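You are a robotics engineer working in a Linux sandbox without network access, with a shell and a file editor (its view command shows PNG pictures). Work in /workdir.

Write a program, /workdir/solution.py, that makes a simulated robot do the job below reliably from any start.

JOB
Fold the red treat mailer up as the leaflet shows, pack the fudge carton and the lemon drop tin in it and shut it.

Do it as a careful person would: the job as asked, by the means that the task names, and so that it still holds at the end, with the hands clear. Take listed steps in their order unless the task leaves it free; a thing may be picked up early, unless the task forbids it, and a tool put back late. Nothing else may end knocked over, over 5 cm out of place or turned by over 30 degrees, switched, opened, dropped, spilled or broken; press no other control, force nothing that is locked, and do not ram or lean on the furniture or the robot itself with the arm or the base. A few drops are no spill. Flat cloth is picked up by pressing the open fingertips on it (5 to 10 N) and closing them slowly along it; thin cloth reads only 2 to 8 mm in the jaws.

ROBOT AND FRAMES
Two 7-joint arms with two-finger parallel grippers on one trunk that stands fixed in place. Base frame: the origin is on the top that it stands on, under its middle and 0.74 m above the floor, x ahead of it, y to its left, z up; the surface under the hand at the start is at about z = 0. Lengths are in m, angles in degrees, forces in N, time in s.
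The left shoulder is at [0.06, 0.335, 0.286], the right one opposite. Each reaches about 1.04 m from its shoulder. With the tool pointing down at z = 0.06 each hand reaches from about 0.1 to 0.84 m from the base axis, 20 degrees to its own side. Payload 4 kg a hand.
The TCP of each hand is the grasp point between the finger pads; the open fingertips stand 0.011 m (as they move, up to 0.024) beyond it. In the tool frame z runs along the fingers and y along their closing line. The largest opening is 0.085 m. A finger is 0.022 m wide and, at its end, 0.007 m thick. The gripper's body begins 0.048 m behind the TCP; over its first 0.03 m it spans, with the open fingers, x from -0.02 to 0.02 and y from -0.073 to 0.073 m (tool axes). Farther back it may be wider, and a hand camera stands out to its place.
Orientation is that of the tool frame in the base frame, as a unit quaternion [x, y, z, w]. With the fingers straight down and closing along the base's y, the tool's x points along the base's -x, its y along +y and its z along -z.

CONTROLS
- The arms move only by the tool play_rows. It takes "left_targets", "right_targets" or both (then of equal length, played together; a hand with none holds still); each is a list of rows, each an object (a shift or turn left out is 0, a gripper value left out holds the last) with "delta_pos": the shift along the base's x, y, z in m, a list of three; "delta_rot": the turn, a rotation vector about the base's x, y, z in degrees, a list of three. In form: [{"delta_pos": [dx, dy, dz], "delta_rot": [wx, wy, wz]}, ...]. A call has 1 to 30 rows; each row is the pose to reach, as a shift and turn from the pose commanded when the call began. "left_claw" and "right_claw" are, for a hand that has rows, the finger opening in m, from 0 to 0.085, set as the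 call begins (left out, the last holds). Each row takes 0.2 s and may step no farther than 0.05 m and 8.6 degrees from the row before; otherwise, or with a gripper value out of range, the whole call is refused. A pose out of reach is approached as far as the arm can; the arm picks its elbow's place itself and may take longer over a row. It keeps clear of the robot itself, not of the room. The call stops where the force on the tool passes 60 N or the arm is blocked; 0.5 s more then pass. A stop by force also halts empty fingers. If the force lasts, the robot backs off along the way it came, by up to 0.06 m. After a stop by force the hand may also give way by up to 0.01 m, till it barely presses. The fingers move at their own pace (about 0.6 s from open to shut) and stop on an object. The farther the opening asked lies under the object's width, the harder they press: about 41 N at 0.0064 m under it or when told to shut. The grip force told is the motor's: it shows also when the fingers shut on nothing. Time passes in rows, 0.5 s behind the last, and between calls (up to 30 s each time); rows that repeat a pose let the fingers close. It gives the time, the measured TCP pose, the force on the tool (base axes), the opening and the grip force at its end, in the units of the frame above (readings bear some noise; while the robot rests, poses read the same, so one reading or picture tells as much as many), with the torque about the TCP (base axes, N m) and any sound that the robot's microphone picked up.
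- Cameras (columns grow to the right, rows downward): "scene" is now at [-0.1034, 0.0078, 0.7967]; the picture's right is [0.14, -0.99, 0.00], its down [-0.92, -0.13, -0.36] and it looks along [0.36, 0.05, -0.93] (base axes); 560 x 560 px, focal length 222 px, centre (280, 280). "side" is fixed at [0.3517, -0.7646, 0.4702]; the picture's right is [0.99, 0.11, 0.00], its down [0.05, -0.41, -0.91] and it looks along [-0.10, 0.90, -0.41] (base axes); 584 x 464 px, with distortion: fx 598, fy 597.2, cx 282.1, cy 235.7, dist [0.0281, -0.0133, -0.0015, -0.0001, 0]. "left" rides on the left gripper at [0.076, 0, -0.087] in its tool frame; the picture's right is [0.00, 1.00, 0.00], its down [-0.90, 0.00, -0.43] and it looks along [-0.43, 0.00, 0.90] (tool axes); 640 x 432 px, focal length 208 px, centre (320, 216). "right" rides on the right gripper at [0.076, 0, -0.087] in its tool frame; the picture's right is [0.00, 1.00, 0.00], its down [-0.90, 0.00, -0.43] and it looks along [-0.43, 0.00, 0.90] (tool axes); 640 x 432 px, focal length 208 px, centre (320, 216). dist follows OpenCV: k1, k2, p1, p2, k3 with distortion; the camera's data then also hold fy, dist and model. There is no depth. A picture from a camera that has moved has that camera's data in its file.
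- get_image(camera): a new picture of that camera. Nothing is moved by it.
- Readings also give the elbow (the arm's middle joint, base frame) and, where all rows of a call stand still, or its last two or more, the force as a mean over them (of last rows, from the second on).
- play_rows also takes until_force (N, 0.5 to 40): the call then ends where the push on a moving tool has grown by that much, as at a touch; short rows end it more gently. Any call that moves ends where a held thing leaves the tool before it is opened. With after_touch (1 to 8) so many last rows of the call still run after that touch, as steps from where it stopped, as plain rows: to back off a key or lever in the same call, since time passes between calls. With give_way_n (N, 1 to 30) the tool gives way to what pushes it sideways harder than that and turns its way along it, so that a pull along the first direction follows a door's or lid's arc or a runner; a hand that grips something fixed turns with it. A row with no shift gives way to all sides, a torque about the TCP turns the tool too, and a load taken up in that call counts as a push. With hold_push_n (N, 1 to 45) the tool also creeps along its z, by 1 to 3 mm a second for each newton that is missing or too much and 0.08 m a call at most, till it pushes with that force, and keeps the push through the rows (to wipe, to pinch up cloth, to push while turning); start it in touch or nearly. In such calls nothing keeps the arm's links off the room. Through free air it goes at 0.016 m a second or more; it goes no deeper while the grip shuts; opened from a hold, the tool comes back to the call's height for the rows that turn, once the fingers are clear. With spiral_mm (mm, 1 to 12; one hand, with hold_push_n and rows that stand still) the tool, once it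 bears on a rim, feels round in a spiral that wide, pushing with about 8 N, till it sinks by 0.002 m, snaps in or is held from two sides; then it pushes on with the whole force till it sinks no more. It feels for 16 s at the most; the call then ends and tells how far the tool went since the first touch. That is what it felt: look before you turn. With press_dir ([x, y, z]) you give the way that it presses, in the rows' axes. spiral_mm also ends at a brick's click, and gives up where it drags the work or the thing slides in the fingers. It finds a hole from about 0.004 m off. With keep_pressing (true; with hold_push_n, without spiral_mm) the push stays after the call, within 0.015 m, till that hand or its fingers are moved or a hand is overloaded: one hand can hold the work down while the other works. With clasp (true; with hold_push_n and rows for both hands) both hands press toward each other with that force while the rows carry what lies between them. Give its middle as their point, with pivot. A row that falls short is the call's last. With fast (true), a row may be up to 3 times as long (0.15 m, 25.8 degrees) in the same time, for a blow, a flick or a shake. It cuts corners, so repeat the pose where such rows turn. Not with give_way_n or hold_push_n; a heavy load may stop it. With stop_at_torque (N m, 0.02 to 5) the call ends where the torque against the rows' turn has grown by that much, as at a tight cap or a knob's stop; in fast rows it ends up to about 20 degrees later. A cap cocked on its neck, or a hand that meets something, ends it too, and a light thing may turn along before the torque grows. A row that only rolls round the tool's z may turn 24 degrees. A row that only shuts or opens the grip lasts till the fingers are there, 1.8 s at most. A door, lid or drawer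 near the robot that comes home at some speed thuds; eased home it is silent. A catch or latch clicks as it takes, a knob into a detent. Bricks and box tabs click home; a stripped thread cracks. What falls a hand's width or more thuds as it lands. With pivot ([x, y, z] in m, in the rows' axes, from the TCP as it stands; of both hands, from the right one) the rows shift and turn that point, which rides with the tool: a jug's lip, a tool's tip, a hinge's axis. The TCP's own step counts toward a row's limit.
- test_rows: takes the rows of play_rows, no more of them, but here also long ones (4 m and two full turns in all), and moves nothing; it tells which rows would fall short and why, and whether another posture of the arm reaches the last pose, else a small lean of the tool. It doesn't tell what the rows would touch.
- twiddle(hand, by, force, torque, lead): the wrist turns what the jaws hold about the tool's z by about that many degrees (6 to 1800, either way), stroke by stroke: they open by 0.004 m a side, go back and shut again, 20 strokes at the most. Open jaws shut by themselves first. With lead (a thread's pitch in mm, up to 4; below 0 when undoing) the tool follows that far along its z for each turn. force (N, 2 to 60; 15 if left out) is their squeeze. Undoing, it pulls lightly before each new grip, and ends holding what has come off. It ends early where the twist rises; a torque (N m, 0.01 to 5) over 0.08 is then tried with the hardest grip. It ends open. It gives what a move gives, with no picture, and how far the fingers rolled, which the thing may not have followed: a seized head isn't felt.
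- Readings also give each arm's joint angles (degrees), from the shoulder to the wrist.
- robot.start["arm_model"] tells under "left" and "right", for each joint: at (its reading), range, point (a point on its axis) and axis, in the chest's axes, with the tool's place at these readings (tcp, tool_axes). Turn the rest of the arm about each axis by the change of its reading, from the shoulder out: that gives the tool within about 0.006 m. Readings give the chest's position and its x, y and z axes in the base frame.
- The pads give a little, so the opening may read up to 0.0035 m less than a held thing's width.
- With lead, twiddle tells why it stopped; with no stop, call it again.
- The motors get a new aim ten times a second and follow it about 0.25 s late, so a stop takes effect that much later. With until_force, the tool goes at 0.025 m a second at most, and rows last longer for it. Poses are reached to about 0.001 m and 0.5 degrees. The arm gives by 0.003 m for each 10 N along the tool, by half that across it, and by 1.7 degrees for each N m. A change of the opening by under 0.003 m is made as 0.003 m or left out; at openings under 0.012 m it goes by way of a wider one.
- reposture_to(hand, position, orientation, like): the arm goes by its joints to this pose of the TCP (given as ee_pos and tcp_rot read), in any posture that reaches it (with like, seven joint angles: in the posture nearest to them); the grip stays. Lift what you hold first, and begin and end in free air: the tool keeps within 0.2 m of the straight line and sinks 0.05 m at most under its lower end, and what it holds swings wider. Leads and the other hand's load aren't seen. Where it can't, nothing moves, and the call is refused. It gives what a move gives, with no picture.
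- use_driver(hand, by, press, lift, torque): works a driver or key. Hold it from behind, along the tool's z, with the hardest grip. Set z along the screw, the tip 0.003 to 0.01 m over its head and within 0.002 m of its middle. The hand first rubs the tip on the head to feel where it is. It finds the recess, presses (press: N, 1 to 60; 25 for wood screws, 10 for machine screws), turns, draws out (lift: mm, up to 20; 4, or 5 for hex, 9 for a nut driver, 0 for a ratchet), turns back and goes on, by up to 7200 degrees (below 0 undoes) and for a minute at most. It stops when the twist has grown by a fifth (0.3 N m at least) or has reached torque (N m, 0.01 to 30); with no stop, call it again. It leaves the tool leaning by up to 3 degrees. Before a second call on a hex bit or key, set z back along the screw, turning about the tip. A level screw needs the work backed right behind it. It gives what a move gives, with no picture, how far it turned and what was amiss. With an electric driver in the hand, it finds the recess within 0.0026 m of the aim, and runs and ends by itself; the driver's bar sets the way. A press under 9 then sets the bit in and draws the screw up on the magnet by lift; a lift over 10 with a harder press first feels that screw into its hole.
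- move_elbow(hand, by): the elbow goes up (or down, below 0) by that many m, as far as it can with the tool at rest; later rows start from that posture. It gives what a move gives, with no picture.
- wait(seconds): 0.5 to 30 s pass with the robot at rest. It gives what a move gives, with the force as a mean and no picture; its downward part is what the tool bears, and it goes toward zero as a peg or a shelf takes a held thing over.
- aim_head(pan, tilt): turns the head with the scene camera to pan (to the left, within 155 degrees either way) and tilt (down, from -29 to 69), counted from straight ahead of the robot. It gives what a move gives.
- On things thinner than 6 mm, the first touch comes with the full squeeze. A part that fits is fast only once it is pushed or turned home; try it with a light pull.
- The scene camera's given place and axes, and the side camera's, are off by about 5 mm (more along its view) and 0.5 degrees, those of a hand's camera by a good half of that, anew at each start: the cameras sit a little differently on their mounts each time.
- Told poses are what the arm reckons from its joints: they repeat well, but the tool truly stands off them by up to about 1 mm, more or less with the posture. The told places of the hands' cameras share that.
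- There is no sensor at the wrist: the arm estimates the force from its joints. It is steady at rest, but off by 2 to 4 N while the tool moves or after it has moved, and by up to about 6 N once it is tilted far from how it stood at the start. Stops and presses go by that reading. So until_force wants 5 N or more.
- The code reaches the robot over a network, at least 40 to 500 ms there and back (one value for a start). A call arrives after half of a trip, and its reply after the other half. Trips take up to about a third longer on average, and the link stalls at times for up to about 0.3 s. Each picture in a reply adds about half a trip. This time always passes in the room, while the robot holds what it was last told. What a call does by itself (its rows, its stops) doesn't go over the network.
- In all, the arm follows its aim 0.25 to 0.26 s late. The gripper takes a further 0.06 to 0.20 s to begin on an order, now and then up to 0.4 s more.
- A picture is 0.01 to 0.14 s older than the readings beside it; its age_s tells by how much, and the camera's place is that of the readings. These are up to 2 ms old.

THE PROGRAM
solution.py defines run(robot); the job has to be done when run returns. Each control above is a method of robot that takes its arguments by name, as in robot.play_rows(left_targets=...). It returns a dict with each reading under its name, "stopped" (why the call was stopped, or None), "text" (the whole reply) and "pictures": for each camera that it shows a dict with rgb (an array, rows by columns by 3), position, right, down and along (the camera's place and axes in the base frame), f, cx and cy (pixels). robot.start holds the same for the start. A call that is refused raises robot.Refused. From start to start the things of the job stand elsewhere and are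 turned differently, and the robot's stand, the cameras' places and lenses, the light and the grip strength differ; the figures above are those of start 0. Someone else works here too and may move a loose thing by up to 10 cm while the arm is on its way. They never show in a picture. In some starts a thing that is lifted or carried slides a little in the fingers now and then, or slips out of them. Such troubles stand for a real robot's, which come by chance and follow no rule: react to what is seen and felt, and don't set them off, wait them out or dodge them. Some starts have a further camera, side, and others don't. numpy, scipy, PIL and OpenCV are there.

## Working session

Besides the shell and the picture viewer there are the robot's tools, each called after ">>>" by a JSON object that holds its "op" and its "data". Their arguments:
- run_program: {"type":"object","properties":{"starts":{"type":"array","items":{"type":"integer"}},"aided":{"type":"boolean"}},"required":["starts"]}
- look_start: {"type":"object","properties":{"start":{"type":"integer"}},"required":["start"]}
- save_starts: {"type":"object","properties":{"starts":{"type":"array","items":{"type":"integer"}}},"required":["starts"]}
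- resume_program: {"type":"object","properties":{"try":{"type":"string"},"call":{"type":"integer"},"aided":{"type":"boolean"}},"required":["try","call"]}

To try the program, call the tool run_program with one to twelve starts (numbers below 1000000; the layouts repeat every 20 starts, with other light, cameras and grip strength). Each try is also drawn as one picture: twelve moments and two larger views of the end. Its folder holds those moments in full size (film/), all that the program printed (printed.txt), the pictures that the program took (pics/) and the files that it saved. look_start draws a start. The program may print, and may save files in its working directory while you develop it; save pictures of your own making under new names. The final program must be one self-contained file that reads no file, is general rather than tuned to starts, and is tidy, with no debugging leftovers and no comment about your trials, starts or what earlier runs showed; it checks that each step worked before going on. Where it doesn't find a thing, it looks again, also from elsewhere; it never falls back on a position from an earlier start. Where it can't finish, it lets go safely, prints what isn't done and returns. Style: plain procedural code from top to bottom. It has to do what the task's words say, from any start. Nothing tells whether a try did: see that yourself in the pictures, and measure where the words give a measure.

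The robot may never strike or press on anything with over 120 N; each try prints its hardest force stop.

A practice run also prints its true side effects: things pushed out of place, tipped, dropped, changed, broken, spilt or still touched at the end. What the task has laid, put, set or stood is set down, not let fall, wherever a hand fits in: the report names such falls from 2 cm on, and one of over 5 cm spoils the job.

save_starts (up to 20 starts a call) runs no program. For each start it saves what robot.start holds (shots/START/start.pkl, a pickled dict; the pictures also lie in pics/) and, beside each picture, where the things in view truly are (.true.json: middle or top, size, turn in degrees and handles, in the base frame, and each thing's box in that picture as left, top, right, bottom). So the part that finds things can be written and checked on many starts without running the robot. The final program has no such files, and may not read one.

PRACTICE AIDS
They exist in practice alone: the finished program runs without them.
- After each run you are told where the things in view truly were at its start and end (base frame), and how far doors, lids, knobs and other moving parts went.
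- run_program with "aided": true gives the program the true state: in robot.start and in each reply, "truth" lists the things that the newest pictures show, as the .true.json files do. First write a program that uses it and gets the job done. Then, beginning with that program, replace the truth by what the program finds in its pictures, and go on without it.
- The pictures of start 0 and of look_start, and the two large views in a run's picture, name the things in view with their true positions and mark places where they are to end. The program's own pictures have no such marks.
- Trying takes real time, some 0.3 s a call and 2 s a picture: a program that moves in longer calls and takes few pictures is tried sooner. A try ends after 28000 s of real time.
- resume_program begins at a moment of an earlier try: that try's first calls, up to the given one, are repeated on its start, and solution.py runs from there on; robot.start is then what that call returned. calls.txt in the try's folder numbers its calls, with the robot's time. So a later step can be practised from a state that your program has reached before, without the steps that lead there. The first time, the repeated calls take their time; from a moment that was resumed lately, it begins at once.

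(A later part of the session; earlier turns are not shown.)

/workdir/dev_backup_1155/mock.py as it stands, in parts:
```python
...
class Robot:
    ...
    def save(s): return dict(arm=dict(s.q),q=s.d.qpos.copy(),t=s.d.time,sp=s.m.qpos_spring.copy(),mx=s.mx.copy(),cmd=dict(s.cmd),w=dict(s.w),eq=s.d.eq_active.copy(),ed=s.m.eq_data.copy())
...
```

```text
truly, at the end (base frame, m): red treat mailer middle [0.395, -0.015, 0.002], turned -180.0 degrees; fudge carton middle [0.421, -0.03, 0.012], turned -1.0 degrees; lemon drop tin middle [0.343, -0.012, 0.012], turned -94.0 degrees; red treat mailer right wall top middle [0.305, -0.015, 0.059], turned to 91.6 degrees (shut 90.0, open 0.0); red treat mailer back wall middle [0.395, -0.066, 0.031], turned to 91.2 degrees (shut 90.0, open 0.0); red treat mailer lid middle [0.395, -0.015, 0.057], turned to 91.5 degrees (shut 90.0, open 0.0); red treat mailer right back ear middle [0.305, -0.043, 0.029], turned to 89.4 degrees (shut 90.0, open 0.0); red treat mailer right lid wing middle [0.312, -0.016, 0.036], turned to 88.9 degrees (shut 90.0, open 0.0); red treat mailer front wall middle [0.395, 0.037, 0.03], turned to 89.3 degrees (shut 90.0, open 0.0); red treat mailer tuck flap middle [0.395, 0.034, 0.029], turned to 88.1 degrees (shut 90.0, open 0.0); red treat mailer right inner wall middle [0.308, -0.015, 0.031], turned to 87.7 degrees (shut 90.0, open 0.0); red treat mailer right outer wall middle [0.301, -0.015, 0.031], turned to 89.5 degrees (shut 90.0, open 0.0); red treat mailer right front ear middle [0.305, 0.014, 0.029], turned to 89.4 degrees (shut 90.0, open 0.0); red treat mailer left wall top middle [0.485, -0.014, 0.059], turned to 92.0 degrees (shut 90.0, open 0.0); red treat mailer left back ear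 middle [0.485, -0.043, 0.029], turned to 89.5 degrees (shut 90.0, open 0.0); red treat mailer left lid wing middle [0.477, -0.016, 0.036], turned to 89.0 degrees (shut 90.0, open 0.0)
truly, parts that move: red treat mailer tuck flap turns from 90 (shut) to 0 (open) degrees: -0 at the start, -1.7 to 117.9 on the way, 88.1 at the end; red treat mailer left lid wing turns from 90 (shut) to 0 (open) degrees: 0 at the start, -0.1 to 157.2 on the way, 89 at the end; red treat mailer lid turns from 90 (shut) to 0 (open) degrees: -0 at the start, -17.9 to 91.5 on the way, 91.5 at the end; red treat mailer right lid wing turns from 90 (shut) to 0 (open) degrees: 0 at the start, -0.8 to 155.9 on the way, 88.9 at the end; red treat mailer left back ear turns from 90 (shut) to 0 (open) degrees: 0 at the start, -6.7 to 147.3 on the way, 89.5 at the end; red treat mailer back wall turns from 90 (shut) to 0 (open) degrees: -0 at the start, -0 to 139.1 on the way, 91.2 at the end; red treat mailer right back ear turns from 90 (shut) to 0 (open) degrees: 0 at the start, -6.7 to 145.3 on the way, 89.4 at the end; red treat mailer right inner wall turns from 90 (shut) to 0 (open) degrees: -0 at the start, -0 to 110.8 on the way, 87.7 at the end
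The mailer is folded, packed and shut.

start 2493: the program ran to its end; ended at 689 s after 384 calls; force stops 0; side effects: none; picture: runs/104_start2493/film.png
truly, at the start (base frame, m): red treat mailer middle [0.36, -0.087, 0.002], turned -29.0 degrees; fudge carton middle [0.44, -0.376, 0.009], turned -93.0 degrees; red treat mailer inside top [0.362, -0.084, 0.003], turned -29.0 degrees; lemon drop tin middle [0.256, -0.338, 0.009], turned -63.0 degrees; red treat mailer right back ear middle [0.497, -0.073, 0.002], turned to 0.0 degrees (shut 90.0, open 0.0); red treat mailer right outer wall middle [0.467, -0.147, 0.002], turned to -0.0 degrees (shut 90.0, open 0.0); red treat mailer back wall middle [0.399, -0.017, 0.002], turned to -0.0 degrees (shut 90.0, open 0.0); red treat mailer right wall top middle [0.495, -0.163, 0.002], turned to -0.0 degrees (shut 90.0, open 0.0); mailer leaflet middle [0.694, -0.149, 0.133], turned -90.0 degrees; red treat mailer right lid wing middle [0.528, 0.002, 0.002], turned to 0.0 degrees (shut 90.0, open 0.0); red treat mailer right inner wall middle [0.522, -0.178, 0.002], turned to -0.0 degrees (shut 90.0, open 0.0); red treat mailer lid middle [0.438, 0.052, 0.002], turned to -0.0 degrees (shut 90.0, open 0.0); red treat mailer right front ear middle [0.419, -0.211, 0.002], turned to -0.0 degrees (shut 90.0, open 0.0); red treat mailer front wall middle [0.321, -0.157, 0.002], turned to 0.0 degrees (shut 90.0, open 0.0); red treat mailer left back ear middle [0.3, 0.037, 0.002], turned to 0.0 degrees (shut 90.0, open 0.0); red treat mailer tuck flap middle [0.475, 0.118, 0.002], turned to -0.0 degrees (shut 90.0, open 0.0)
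truly, at the end (base frame, m): red treat mailer middle [0.393, -0.013, 0.002], turned 180.0 degrees; fudge carton middle [0.418, -0.028, 0.012], turned 178.0 degrees; red treat mailer inside top [0.393, -0.017, 0.003], turned 180.0 degrees; lemon drop tin middle [0.34, -0.012, 0.012], turned -62.0 degrees; red treat mailer right wall top middle [0.303, -0.012, 0.059], turned to 91.8 degrees (shut 90.0, open 0.0); red treat mailer back wall middle [0.392, -0.064, 0.031], turned to 91.2 degrees (shut 90.0, open 0.0); red treat mailer lid middle [0.393, -0.013, 0.057], turned to 91.5 degrees (shut 90.0, open 0.0); red treat mailer right back ear middle [0.302, -0.041, 0.029], turned to 89.4 degrees (shut 90.0, open 0.0); red treat mailer right lid wing middle [0.311, -0.014, 0.036], turned to 90.1 degrees (shut 90.0, open 0.0); red treat mailer front wall middle [0.393, 0.039, 0.03], turned to 89.3 degrees (shut 90.0, open 0.0); red treat mailer tuck flap middle [0.393, 0.036, 0.029], turned to 88.1 degrees (shut 90.0, open 0.0); red treat mailer right inner wall middle [0.306, -0.012, 0.031], turned to 87.5 degrees (shut 90.0, open 0.0); red treat mailer right front ear middle [0.303, 0.017, 0.029], turned to 89.4 degrees (shut 90.0, open 0.0); red treat mailer right outer wall middle [0.299, -0.012, 0.031], turned to 89.5 degrees (shut 90.0, open 0.0); red treat mailer left wall top middle [0.483, -0.013, 0.059], turned to 92.1 degrees (shut 90.0, open 0.0); red treat mailer left back ear middle [0.483, -0.042, 0.029], turned to 89.5 degrees (shut 90.0, open 0.0)
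truly, parts that move: red treat mailer right back ear turns from 90 (shut) to 0 (open) degrees: 0 at the start, -8.8 to 146.2 on the way, 89.4 at the end; red treat mailer right outer wall turns from 90 (shut) to 0 (open) degrees: -0 at the start, -0.4 to 90.5 on the way, 89.5 at the end; red treat mailer back wall turns from 90 (shut) to 0 (open) degrees: -0 at the start, -0 to 140.4 on the way, 91.2 at the end; red treat mailer right wall top turns from 90 (shut) to 0 (open) degrees: -0 at the start, -1 to 98.7 on the way, 91.8 at the end; red treat mailer right lid wing turns from 90 (shut) to 0 (open) degrees: 0 at the start, -0.5 to 159.2 on the way, 90.1 at the end; red treat mailer right inner wall turns from 90 (shut) to 0 (open) degrees: -0 at the start, -0 to 99.2 on the way, 87.5 at the end; red treat mailer lid turns from 90 (shut) to 0 (open) degrees: -0 at the start, -17.9 to 91.5 on the way, 91.5 at the end; red treat mailer right front ear turns from 90 (shut) to 0 (open) degrees: -0 at the start, -26 to 161.7 on the way, 89.4 at the end
The mailer is folded, packed and shut.
```

```bash
cd /workdir && cmp solution.py final_v9.py && echo same && python3 seq.py 104 && cat seq.py | head -30 && python3 - <<'E'
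from PIL import Image, ImageDraw
import glob,os
ds=sorted(glob.glob('runs/104_start*'))
W=Image.new('RGB',(4*400,3*330))
for i,d in enumerate(ds):
    f=sorted(glob.glob(d+'/pics/*_scene.png'))[-1]
    im=Image.open(f).convert('RGB').crop((160,130,400,328)).resize((400,330),Image.LANCZOS)
    ImageDraw.Draw(im).text((4,4),d[-4:],fill=(0,0,255))
    W.paste(im,((i%4)*400,(i//4)*330))
W.save('v.png')
print([os.path.basename(f) for f in sorted(glob.glob('runs/104_start2412/pics/*.png'))][-26:])
fs=sorted(glob.glob('runs/104_start2412/pics/*_left.png'))[-4:]
W=Image.new('RGB',(1280,864))
for i,f in enumerate(fs): W.paste(Image.open(f).convert('RGB'),((i%2)*640,(i//2)*432))
W.save('v1.png')
E
```

```text
same
start1832 hRRb1c1c1a7c1a7f1c2cRR1c14a2c12a1R12d5a1R1Rc4cR1c8e5R1c1c8h6c3c6f7c3c6f31c28c5c2a8d7d3a8d2c5a10c5a2c3c17c
start2045 hRRb1c1c1a7c1a7f1c3cRR1c13a3c12a1R12d5a1R1Rc4cR1c8e5R1c1c8h6c3c6f7c3c6f33c24c5c2a8d7d8d7d3a8d3c5a9c5a2c3c17c
start2305 hRRb1c1c1a7c1a7f1c3cRR1c14a2c12a1R12d5a1R1Rc4cR1c8e5R1c1c8h6c3c6f7c3c6f29c25c5c2a8d7d2a8d2c6a9c5a2c3c17c
start2322 hRRb1c1c1a7c1a7f1c3cRR1c13a3c12a1R12d5a1R1Rc4cR1c8e5R1c1c8h6c3c6f7c3c6f34c30c5c2a8d2a8d2c5a9c5a2c3c17c
start2348 hRRb1c1c1a7c1a7f1c2c1c2cRR1c14a2c12a1R12d5a1R1Rc4cR1c8e5R1c1c8h6c3c6f7c3c6f34c25c5c2a8d2a9d2c5a9c5a2c3c17c
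start2369 hRRb1c1c1a7c1a7f1c3cRR1c14a3c12a1R12d5a1R1Rc4cR1c8e5R1c1c8h6c3c6f7c3c6f34c29c5c2a8d2a9d2c5a9c5a2c3c16c
start2391 hRRb1c1c1a7c1a7f1c3c1c2cRR1c14a3c12a1R12d5a1R1Rc4cR1c8e5R1c1c8h6c3c6f7c3c6f33c28c5c2a8d2a9d7d2c5a9c5a2c3c18c
start2412 hRRb1c1c1a7c1a6c1a7f1c2cRR1c14a2c12a1R12d5a1R1Rc4cR1c8e5R1c1c8h6c3c6f7c3c6f34c29c5c2a8d2a8d2c5a9c5a2c3c17c
start2435 hRRb1c1c1a7c1a7f1c3c1c2cRR1c13a3c11a1R12d5a1R1Rc4cR1c8e5R1c1c8h6c3c6f7c3c6f34c25c5c2a8d2a8d2c5a9c5a2c3c17c
start2456 hRRb1c1c1a3a1c1a7f1c2c1c2cRR1c14a2c12a1R12d5a1R1Rc4cR1c8e5R1c1c8h6c3c6f7c3c6f35c25c5c2a8d2a8d2c5a9c5a2c3c17c
start2479 hRRb1c1c1a7c2a7f1c3cRR1c14a2c12a1R12d5a1R1Rc4cR1c8e5R1c1c8h6c3c6f7c3c6f29c29c5c2a8d2a9d2c5a9c5a2c3c17c
start2493 hRRb1c1c1a7f1c2cRR1c16a3c12a1R12d5a1R1Rc4cR1c8e5R1c1c8h6c3c6f7c3c6f29c29c5c2a9d2a9d2c5a9c5a2c3c17c
import sys,glob,re
for d in sorted(glob.glob('runs/%s_*'%sys.argv[1])):
    L=[l.split() for l in open(d+'/calls.txt')]
    s=''.join({'play_rows':'p','get_image':'i','reposture_to':'R','aim_head':'h'}.get(l[3],'?') for l in L)
    s=re.sub(r'p+',lambda m:str(len(m.group())),s)
    s=re.sub(r'i+',lambda m:' abcdefghi'[len(m.group())] ,s)
    print(d[-9:],s)
['357_scene.png', '358_left.png', '359_right.png', '360_right.png', '363_right.png', '372_scene.png', '373_left.png', '374_right.png', '375_right.png', '378_scene.png', '379_left.png', '380_right.png', '386_scene.png', '396_scene.png', '397_left.png', '398_right.png', '404_scene.png', '407_scene.png', '408_left.png', '409_right.png', '413_scene.png', '414_left.png', '415_right.png', '434_scene.png', '435_left.png', '436_right.png']
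```

View /workdir/v.png

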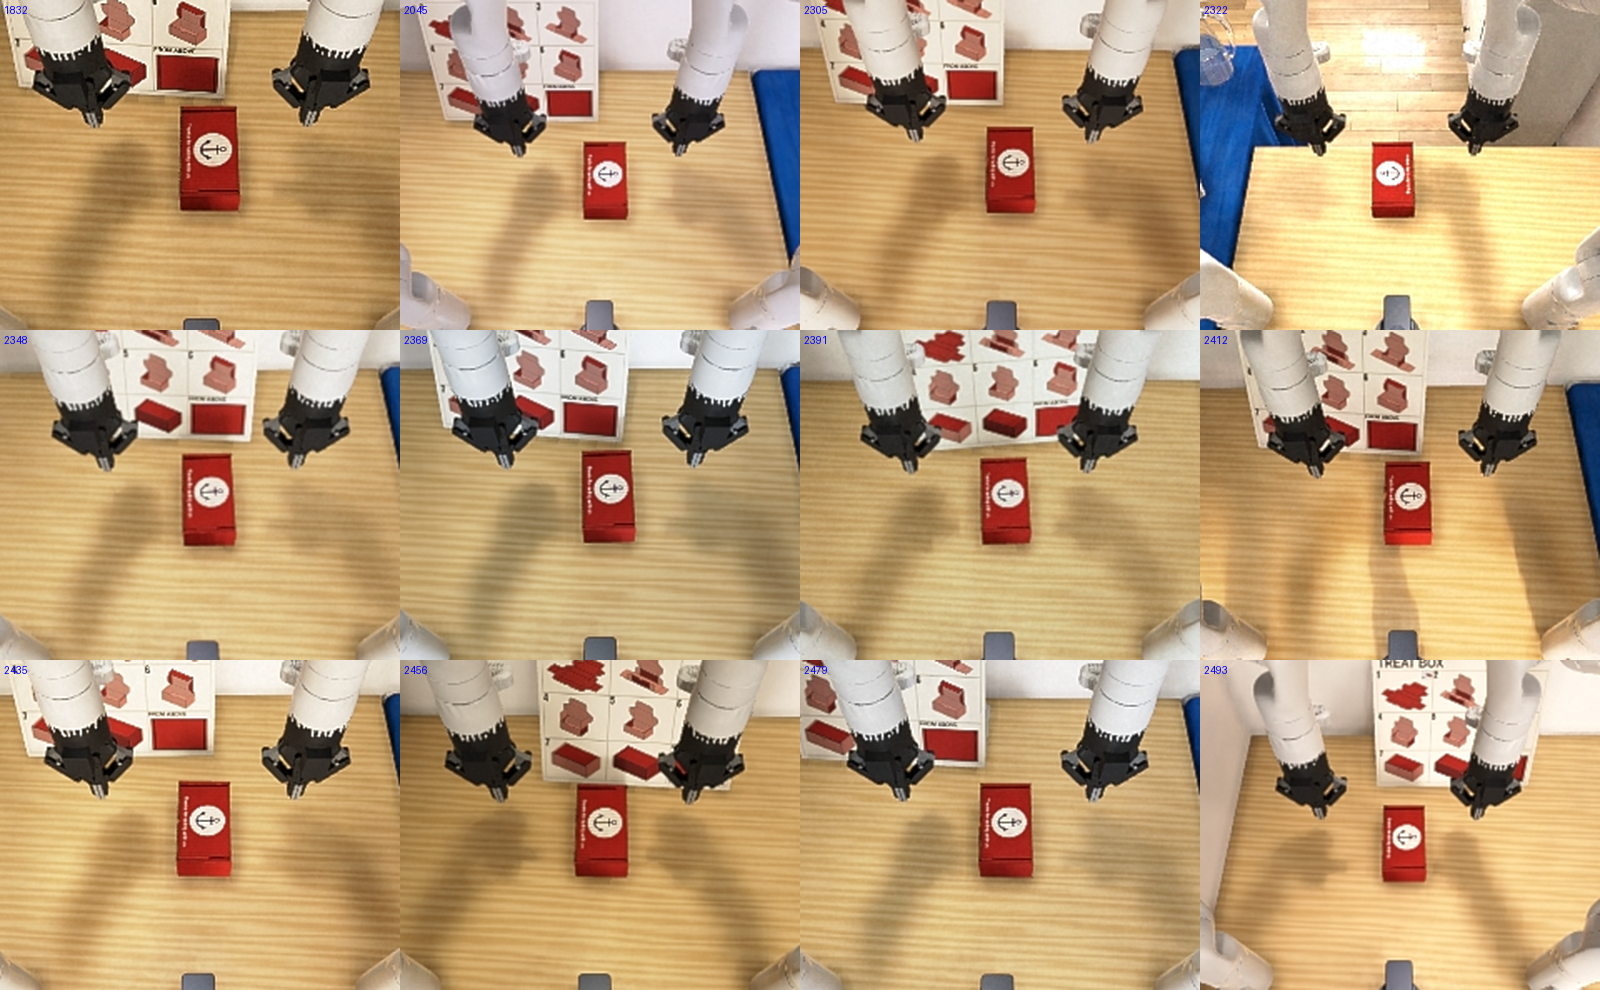

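View /workdir/v1.png

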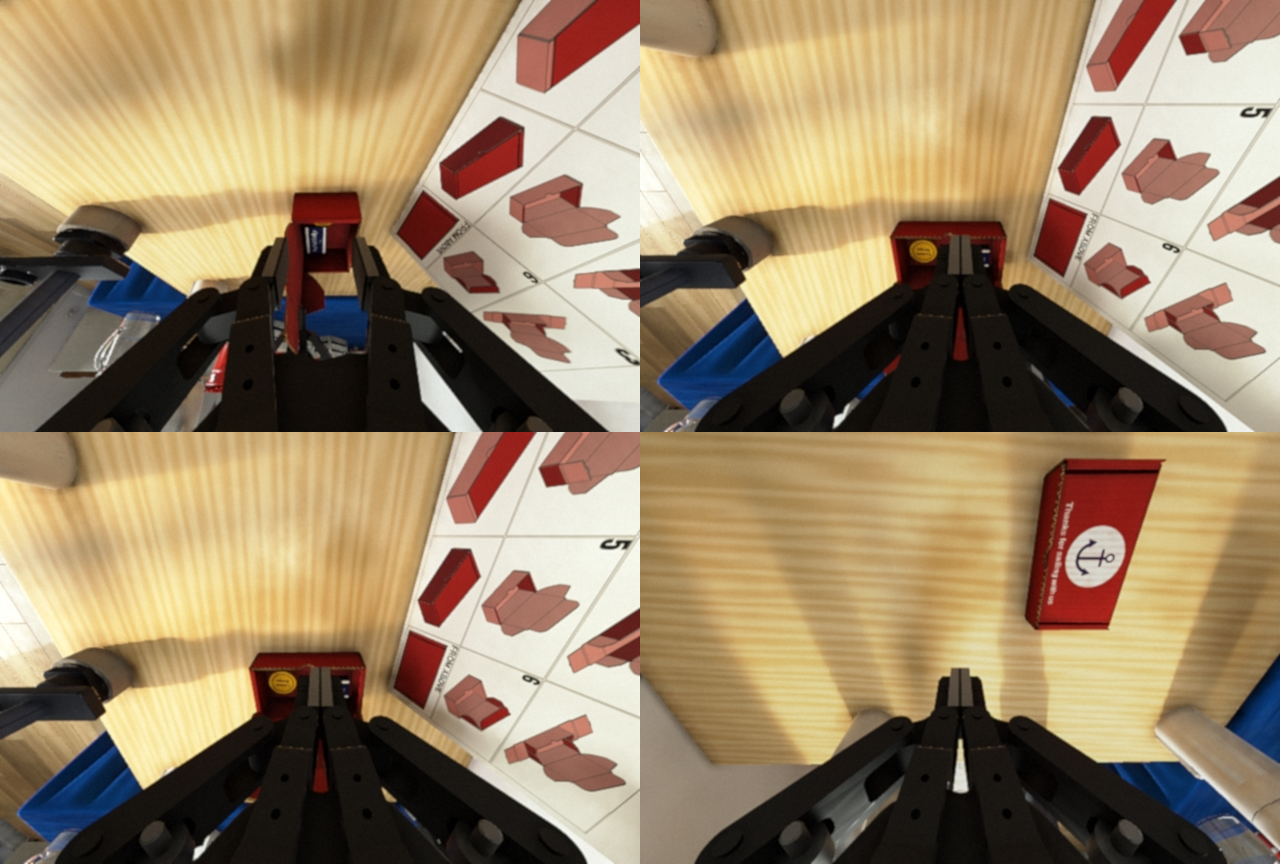

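```bash
cd /workdir && sed -n 568,664p solution.py && sed -n 1294,1343p solution.py && for s in 2412 2456; do sed -n 8,52p runs/104_start$s/calls.txt | awk '{printf "%s:%s:%s ", $1,$2,substr($4,1,1)}'; echo; ls runs/104_start$s/pics | grep png | sed -n 5,30p | tr '\n' ' '; echo; done
```

```text
def reach_for(hand, name, place):
    """The hand's turn, pitch and roll at an item: it leans away from its shoulder as far as the arm needs."""
    bearing = np.degrees(np.arctan2(*(place[:2] - SHOULDERS[hand][:2])[::-1]))
    along = bearing / 2 + wrap(2 * place[2] - bearing) / 2
    turns = [bearing] if name == "tin" else [along, along - 180 * np.sign(along - bearing)]

    def room(grip):
        pose = item_pose(hand, name, place, *grip)
        wrist = pose[:3] + orientation(pose).apply([0, 0, -310])
        return min(np.linalg.norm(wrist - SHOULDERS[hand]) - 272, wrist[0] - 60, 0)
    return max(((turn, pitch, 0.8 * max(pitch - 30, 0) * unit(bearing - turn)[1])
                for turn in turns for pitch in range(0, 43, 3)), key=room)


def pick(hand, name):
    """Grip an item where the hand's own camera sees it; gives the hand's pitch, or None if the box is in the way."""
    for attempt in range(6):
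        if hemmed_in(name):
            return None
        place = state["items"][name]
        turn, pitch, roll = reach_for(hand, name, place)
        hover = raised(item_pose(hand, name, place, turn, pitch, roll), 50)
        fly({hand: over(hand, hover, 120)}, jaws={hand: 80})
        seen = item_near(*look(hand), name, place)
        if seen is None:
            find_items([name], [hand])
            continue
        state["items"][name], spin = seen, wrap(2 * (seen[2] - turn)) / 2 * (name == "carton")
        if np.linalg.norm(seen[:2] - place[:2]) > 20 or abs(spin) > 20:
            continue
        pose = item_pose(hand, name, seen, turn + spin, pitch, roll)
        pose[3] = hover[3] + spin
        fly({hand: [raised(pose, 20)]}, 100.0)
        if go(hand, [pose], 25.0, until_force=15):
            set_jaws(hand, 0, 0.6)
            if 12 < opening(hand) < WIDTHS[name] + 5:
                return pitch
            set_jaws(hand, 80)
    raise GiveUp("the %s does not come into the fingers" % name)


def carry(hand, way, speed=200.0, **options):
    """Take what the hand holds along waypoints; False if it has slipped out."""
    done = play({hand: in_rows(state["pose"][hand], way, speed)}, {}, carrying=True, **options)
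    held = "left the tool" not in (state["reading"]["stopped"] or "") and opening(hand) > 12
    if held and not done and not options:
        raise Stopped("the %s hand was stopped: %s" % (hand, state["reading"]["stopped"]))
    return held


def set_down(hand, name, way, pose):
    """Carry the held item along a way, lower it to a pose until it touches, and let go; False if it slipped out."""
    held = carry(hand, way + [raised(pose, 12)]) and carry(hand, [raised(pose, -4)], 20.0, until_force=9)
    here = state["pose"][hand]
    state["items"][name] = (here[:3] + orientation(here).apply([0, 0, 14])) * (1, 1, 0) + (0, 0, here[3])
    go(hand, [raised(here, 2)], 20.0, jaws=WIDTHS[name] + 6, pause=0.4)
    return held


def parking_spot(name, lane):
    """A spot in the lane that is clear of the other item and of the blank."""
    other = state["items"]["tin" if name == "carton" else "carton"][:2]
    blank = np.vstack([points[:, :2] for points, _ in sheets("mailer", state["box"], {})])
    places = (440, 465, 335, 310) if name == "carton" else (335, 310, 440, 465, 280, 490)
    spots = [np.array([x, lane + np.sign(lane) * out, 0]) for out in (0, 40) for x in places]
    return max(spots, key=lambda spot: min(np.linalg.norm(spot[:2] - other) - 92,
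                                           np.linalg.norm(spot[:2] - blank, axis=1).min() - 55, 0))


def park_items(side):
    """Set the items aside, out of the way of the folding and near the hand that will pack them."""
    hand, lane = hand_at(side), side * 320.0 + 0.7 * state["shift"][1]
    for attempt in range(10):
        astray = [name for name, (x, y, _) in state["items"].items() if side * (y - lane) < -20 or not 265 < x < 505]
        if not astray:
            return
        name = astray[0]
        if side * state["items"][name][1] < 50:
            fly({hand_at(-side): [np.array([370.0, state["items"][name][1] - 210 * side, 330.0, 0.0, 0.0, 0.0])]})
        pitch, spot = pick(hand, name), parking_spot(name, lane)
        pose = item_pose(hand, name, spot, reach_for(hand, name, spot)[0], pitch)
        up, across, _ = over(hand, pose, pose[2] + 28)
        set_down(hand, name, [up, up + (across - up) * (0.4, 0.4, 0, 0, 0, 0), across], pose)
        find_items(WIDTHS)
    raise GiveUp("the items cannot be set aside")


# ---------------------------------------------------------------- bringing the flat blank into place

WALLS_POSE = np.array([285.0, -105.0, 0.0])     # lid to the left: front and back wall face the two arms
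SIDES_POSE = np.array([415.0, 0.0, 90.0])       # lid toward the robot: each arm faces one end
TURNING_SPOT = np.array([280.0, 0.0])           # the blank can make a full turn about here
ROBOT_FEET = np.array([[0.0, 0.0], [55.0, 0.0], [60.0, 330.0], [60.0, -330.0]])
# Pairs of inside corners of the blank's outline: a fingertip in each, and it cannot get away.
CAGES = [np.array(pair) for side in (1.0, -1.0) for pair in (
    [(137 * side, 53), (-137 * side, -53)], [(82 * side, 202), (-137 * side, -53)])]

def out_of_berth(side, name, place):
    """How far an item at this place reaches into the other's berth or under the lid's flaps to come."""
    along, across = ((place[:2] + turned(ITEMS[name][0], place[2])) * (side, 1)).T
    return max(BERTHS[name][1] - along.min(), along.max() - BERTHS[name][2], -43 - across.min())


def drag_item(side, name, place):
    """Shift an item in the box to its berth by pressing the fingertips on its top."""
    hand, give = hand_at(side), 2.0
    shift = np.array([side * BERTHS[name][0] - place[0], max(-place[1], 0)])

    def on_top(z):
        return at(hand, (place[0], np.clip(place[1] - 5, -15, 4), z), 90 - 90 * side)
    move_lid(-side, 89.5, 64, 1)
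    fly({hand: [on_top(150), on_top(70)]}, jaws={hand: 0})
    go(hand, [on_top(12)], 25.0, until_force=8)
    start = raised(state["pose"][hand], -2.5)
    end = start + np.r_[turned(shift * (1 + give / np.linalg.norm(shift)), state["box"][2]), 0, 0, 0, 0]
    go(hand, [start, end], 15.0, pause=0.4)
    fly({hand: [raised(end, 50)]}, 60.0)


def pack_items(side):
    hand, places, tried = hand_at(side), {}, set()
    hold_lid(-side, 89.5, 90)
    fly({hand: [outside(side, -20, 100, 0, 170)]})
    slide_box(-side, SIDES_POSE + (0, 50 * side, 25 * side))
    for attempt in range(14):
        astray = {name: out_of_berth(side, name, place) - 0.25 * attempt for name, place in places.items()}
        missing = [name for name in BERTHS if name not in places]
        if max(astray.values(), default=0) > 0:
            name = max(astray, key=astray.get)
            drag_item(side, name, places[name])
        elif missing:
            if missing[0] in tried:
                find_items(missing[:1], [hand])
            tried.add(missing[0])
            put_in(side, missing[0])
        else:
            fly({hand: over(hand, outside(side, -20, 100, 10, 170), 150)})
            return
        places = items_in_box(side)
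    raise GiveUp("the items do not come to lie flat in the box")


# ---------------------------------------------------------------- the lid's wings

LID_HINGE = np.array([51.4, 59.6])


8:14.6:g 9:14.7:g 10:16.7:p 11:16.7:g 12:16.8:g 13:16.9:g 14:19.4:p 15:19.4:g 16:20.5:p 17:21.8:p 18:23.6:p 19:26.1:p 20:27.6:p 21:28.8:p 22:31.5:p 23:31.6:g 24:31.7:g 25:31.7:g 26:34.7:p 27:34.8:g 28:35.8:p 29:37.1:p 30:43.3:p 31:45.7:p 32:47.3:p 33:50.0:p 34:50.1:g 35:50.1:g 36:50.2:g 37:53.0:p 38:53.1:g 39:54.1:p 40:55.5:p 41:57.2:p 42:59.6:p 43:61.1:p 44:62.3:p 45:65.2:p 46:65.2:g 47:65.3:g 48:65.4:g 49:65.7:g 50:65.8:g 51:65.8:g 52:71.2:p 
005_left.png 006_right.png 009_scene.png 010_left.png 011_right.png 013_scene.png 014_left.png 015_right.png 017_right.png 027_scene.png 028_left.png 029_right.png 031_right.png 041_scene.png 042_left.png 043_right.png 045_right.png 055_scene.png 056_left.png 057_right.png 058_scene.png 059_left.png 060_right.png 063_scene.png 064_left.png 065_right.png 
8:26.7:g 9:26.9:g 10:29.0:p 11:29.1:g 12:29.3:g 13:29.5:g 14:32.1:p 15:32.2:g 16:33.3:p 17:35.0:p 18:36.6:p 19:36.6:g 20:39.3:p 21:39.4:g 22:39.6:g 23:39.7:g 24:42.4:p 25:42.5:g 26:43.5:p 27:44.9:p 28:46.7:p 29:48.7:p 30:50.4:p 31:51.6:p 32:54.7:p 33:54.8:g 34:55.0:g 35:55.1:g 36:55.4:g 37:55.6:g 38:55.7:g 39:60.0:p 40:60.1:g 41:60.3:g 42:60.4:g 43:67.1:p 44:67.9:p 45:68.0:g 46:68.1:g 47:68.2:g 48:72.5:p 49:72.6:g 50:72.8:g 51:72.9:g 52:78.7:p 
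006_left.png 007_right.png 010_scene.png 011_left.png 012_right.png 014_scene.png 015_left.png 016_right.png 018_right.png 023_right.png 025_scene.png 026_left.png 027_right.png 029_right.png 039_scene.png 040_left.png 041_right.png 042_scene.png 043_left.png 044_right.png 046_scene.png 047_left.png 048_right.png 052_scene.png 053_left.png 054_right.png 
```

```bash
cd /workdir && python3 - <<'E'
from PIL import Image, ImageDraw
W=Image.new('RGB',(1500,676))
L=['2456/pics/018_right','2456/pics/023_right','2456/pics/029_right','2412/pics/031_right','2412/pics/043_right','2412/pics/045_right']
for i,f in enumerate(L):
    im=Image.open('runs/104_start'+f+'.png').convert('RGB').resize((500,338))
    ImageDraw.Draw(im).text((4,4),f,fill=(0,0,255))
    W.paste(im,((i%3)*500,(i//3)*338))
W.save('v.png')
E
cmp solution.py final_v9.py && echo same; grep -n -i "start[0-9 ]*[0-9]\|trial\|debug\|note(" solution.py | head
```

```text
same
```

View /workdir/v.png

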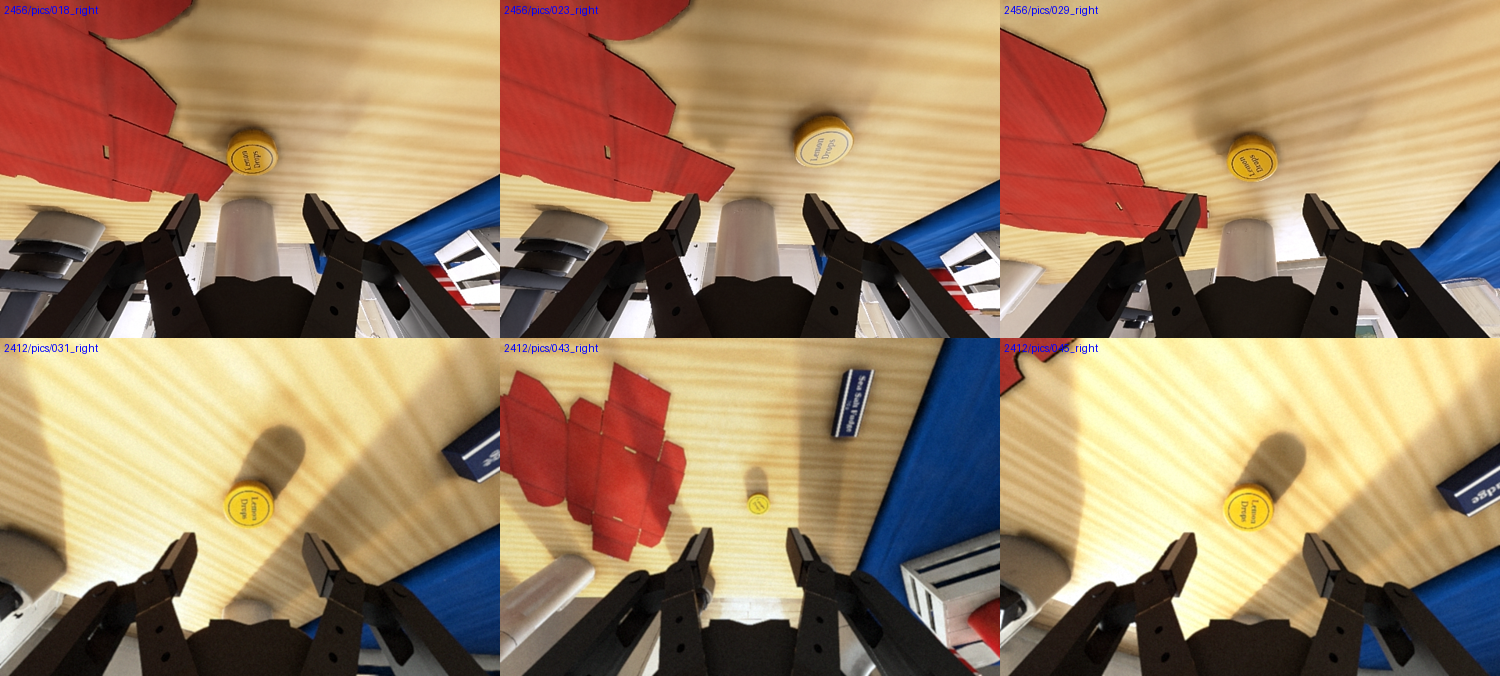

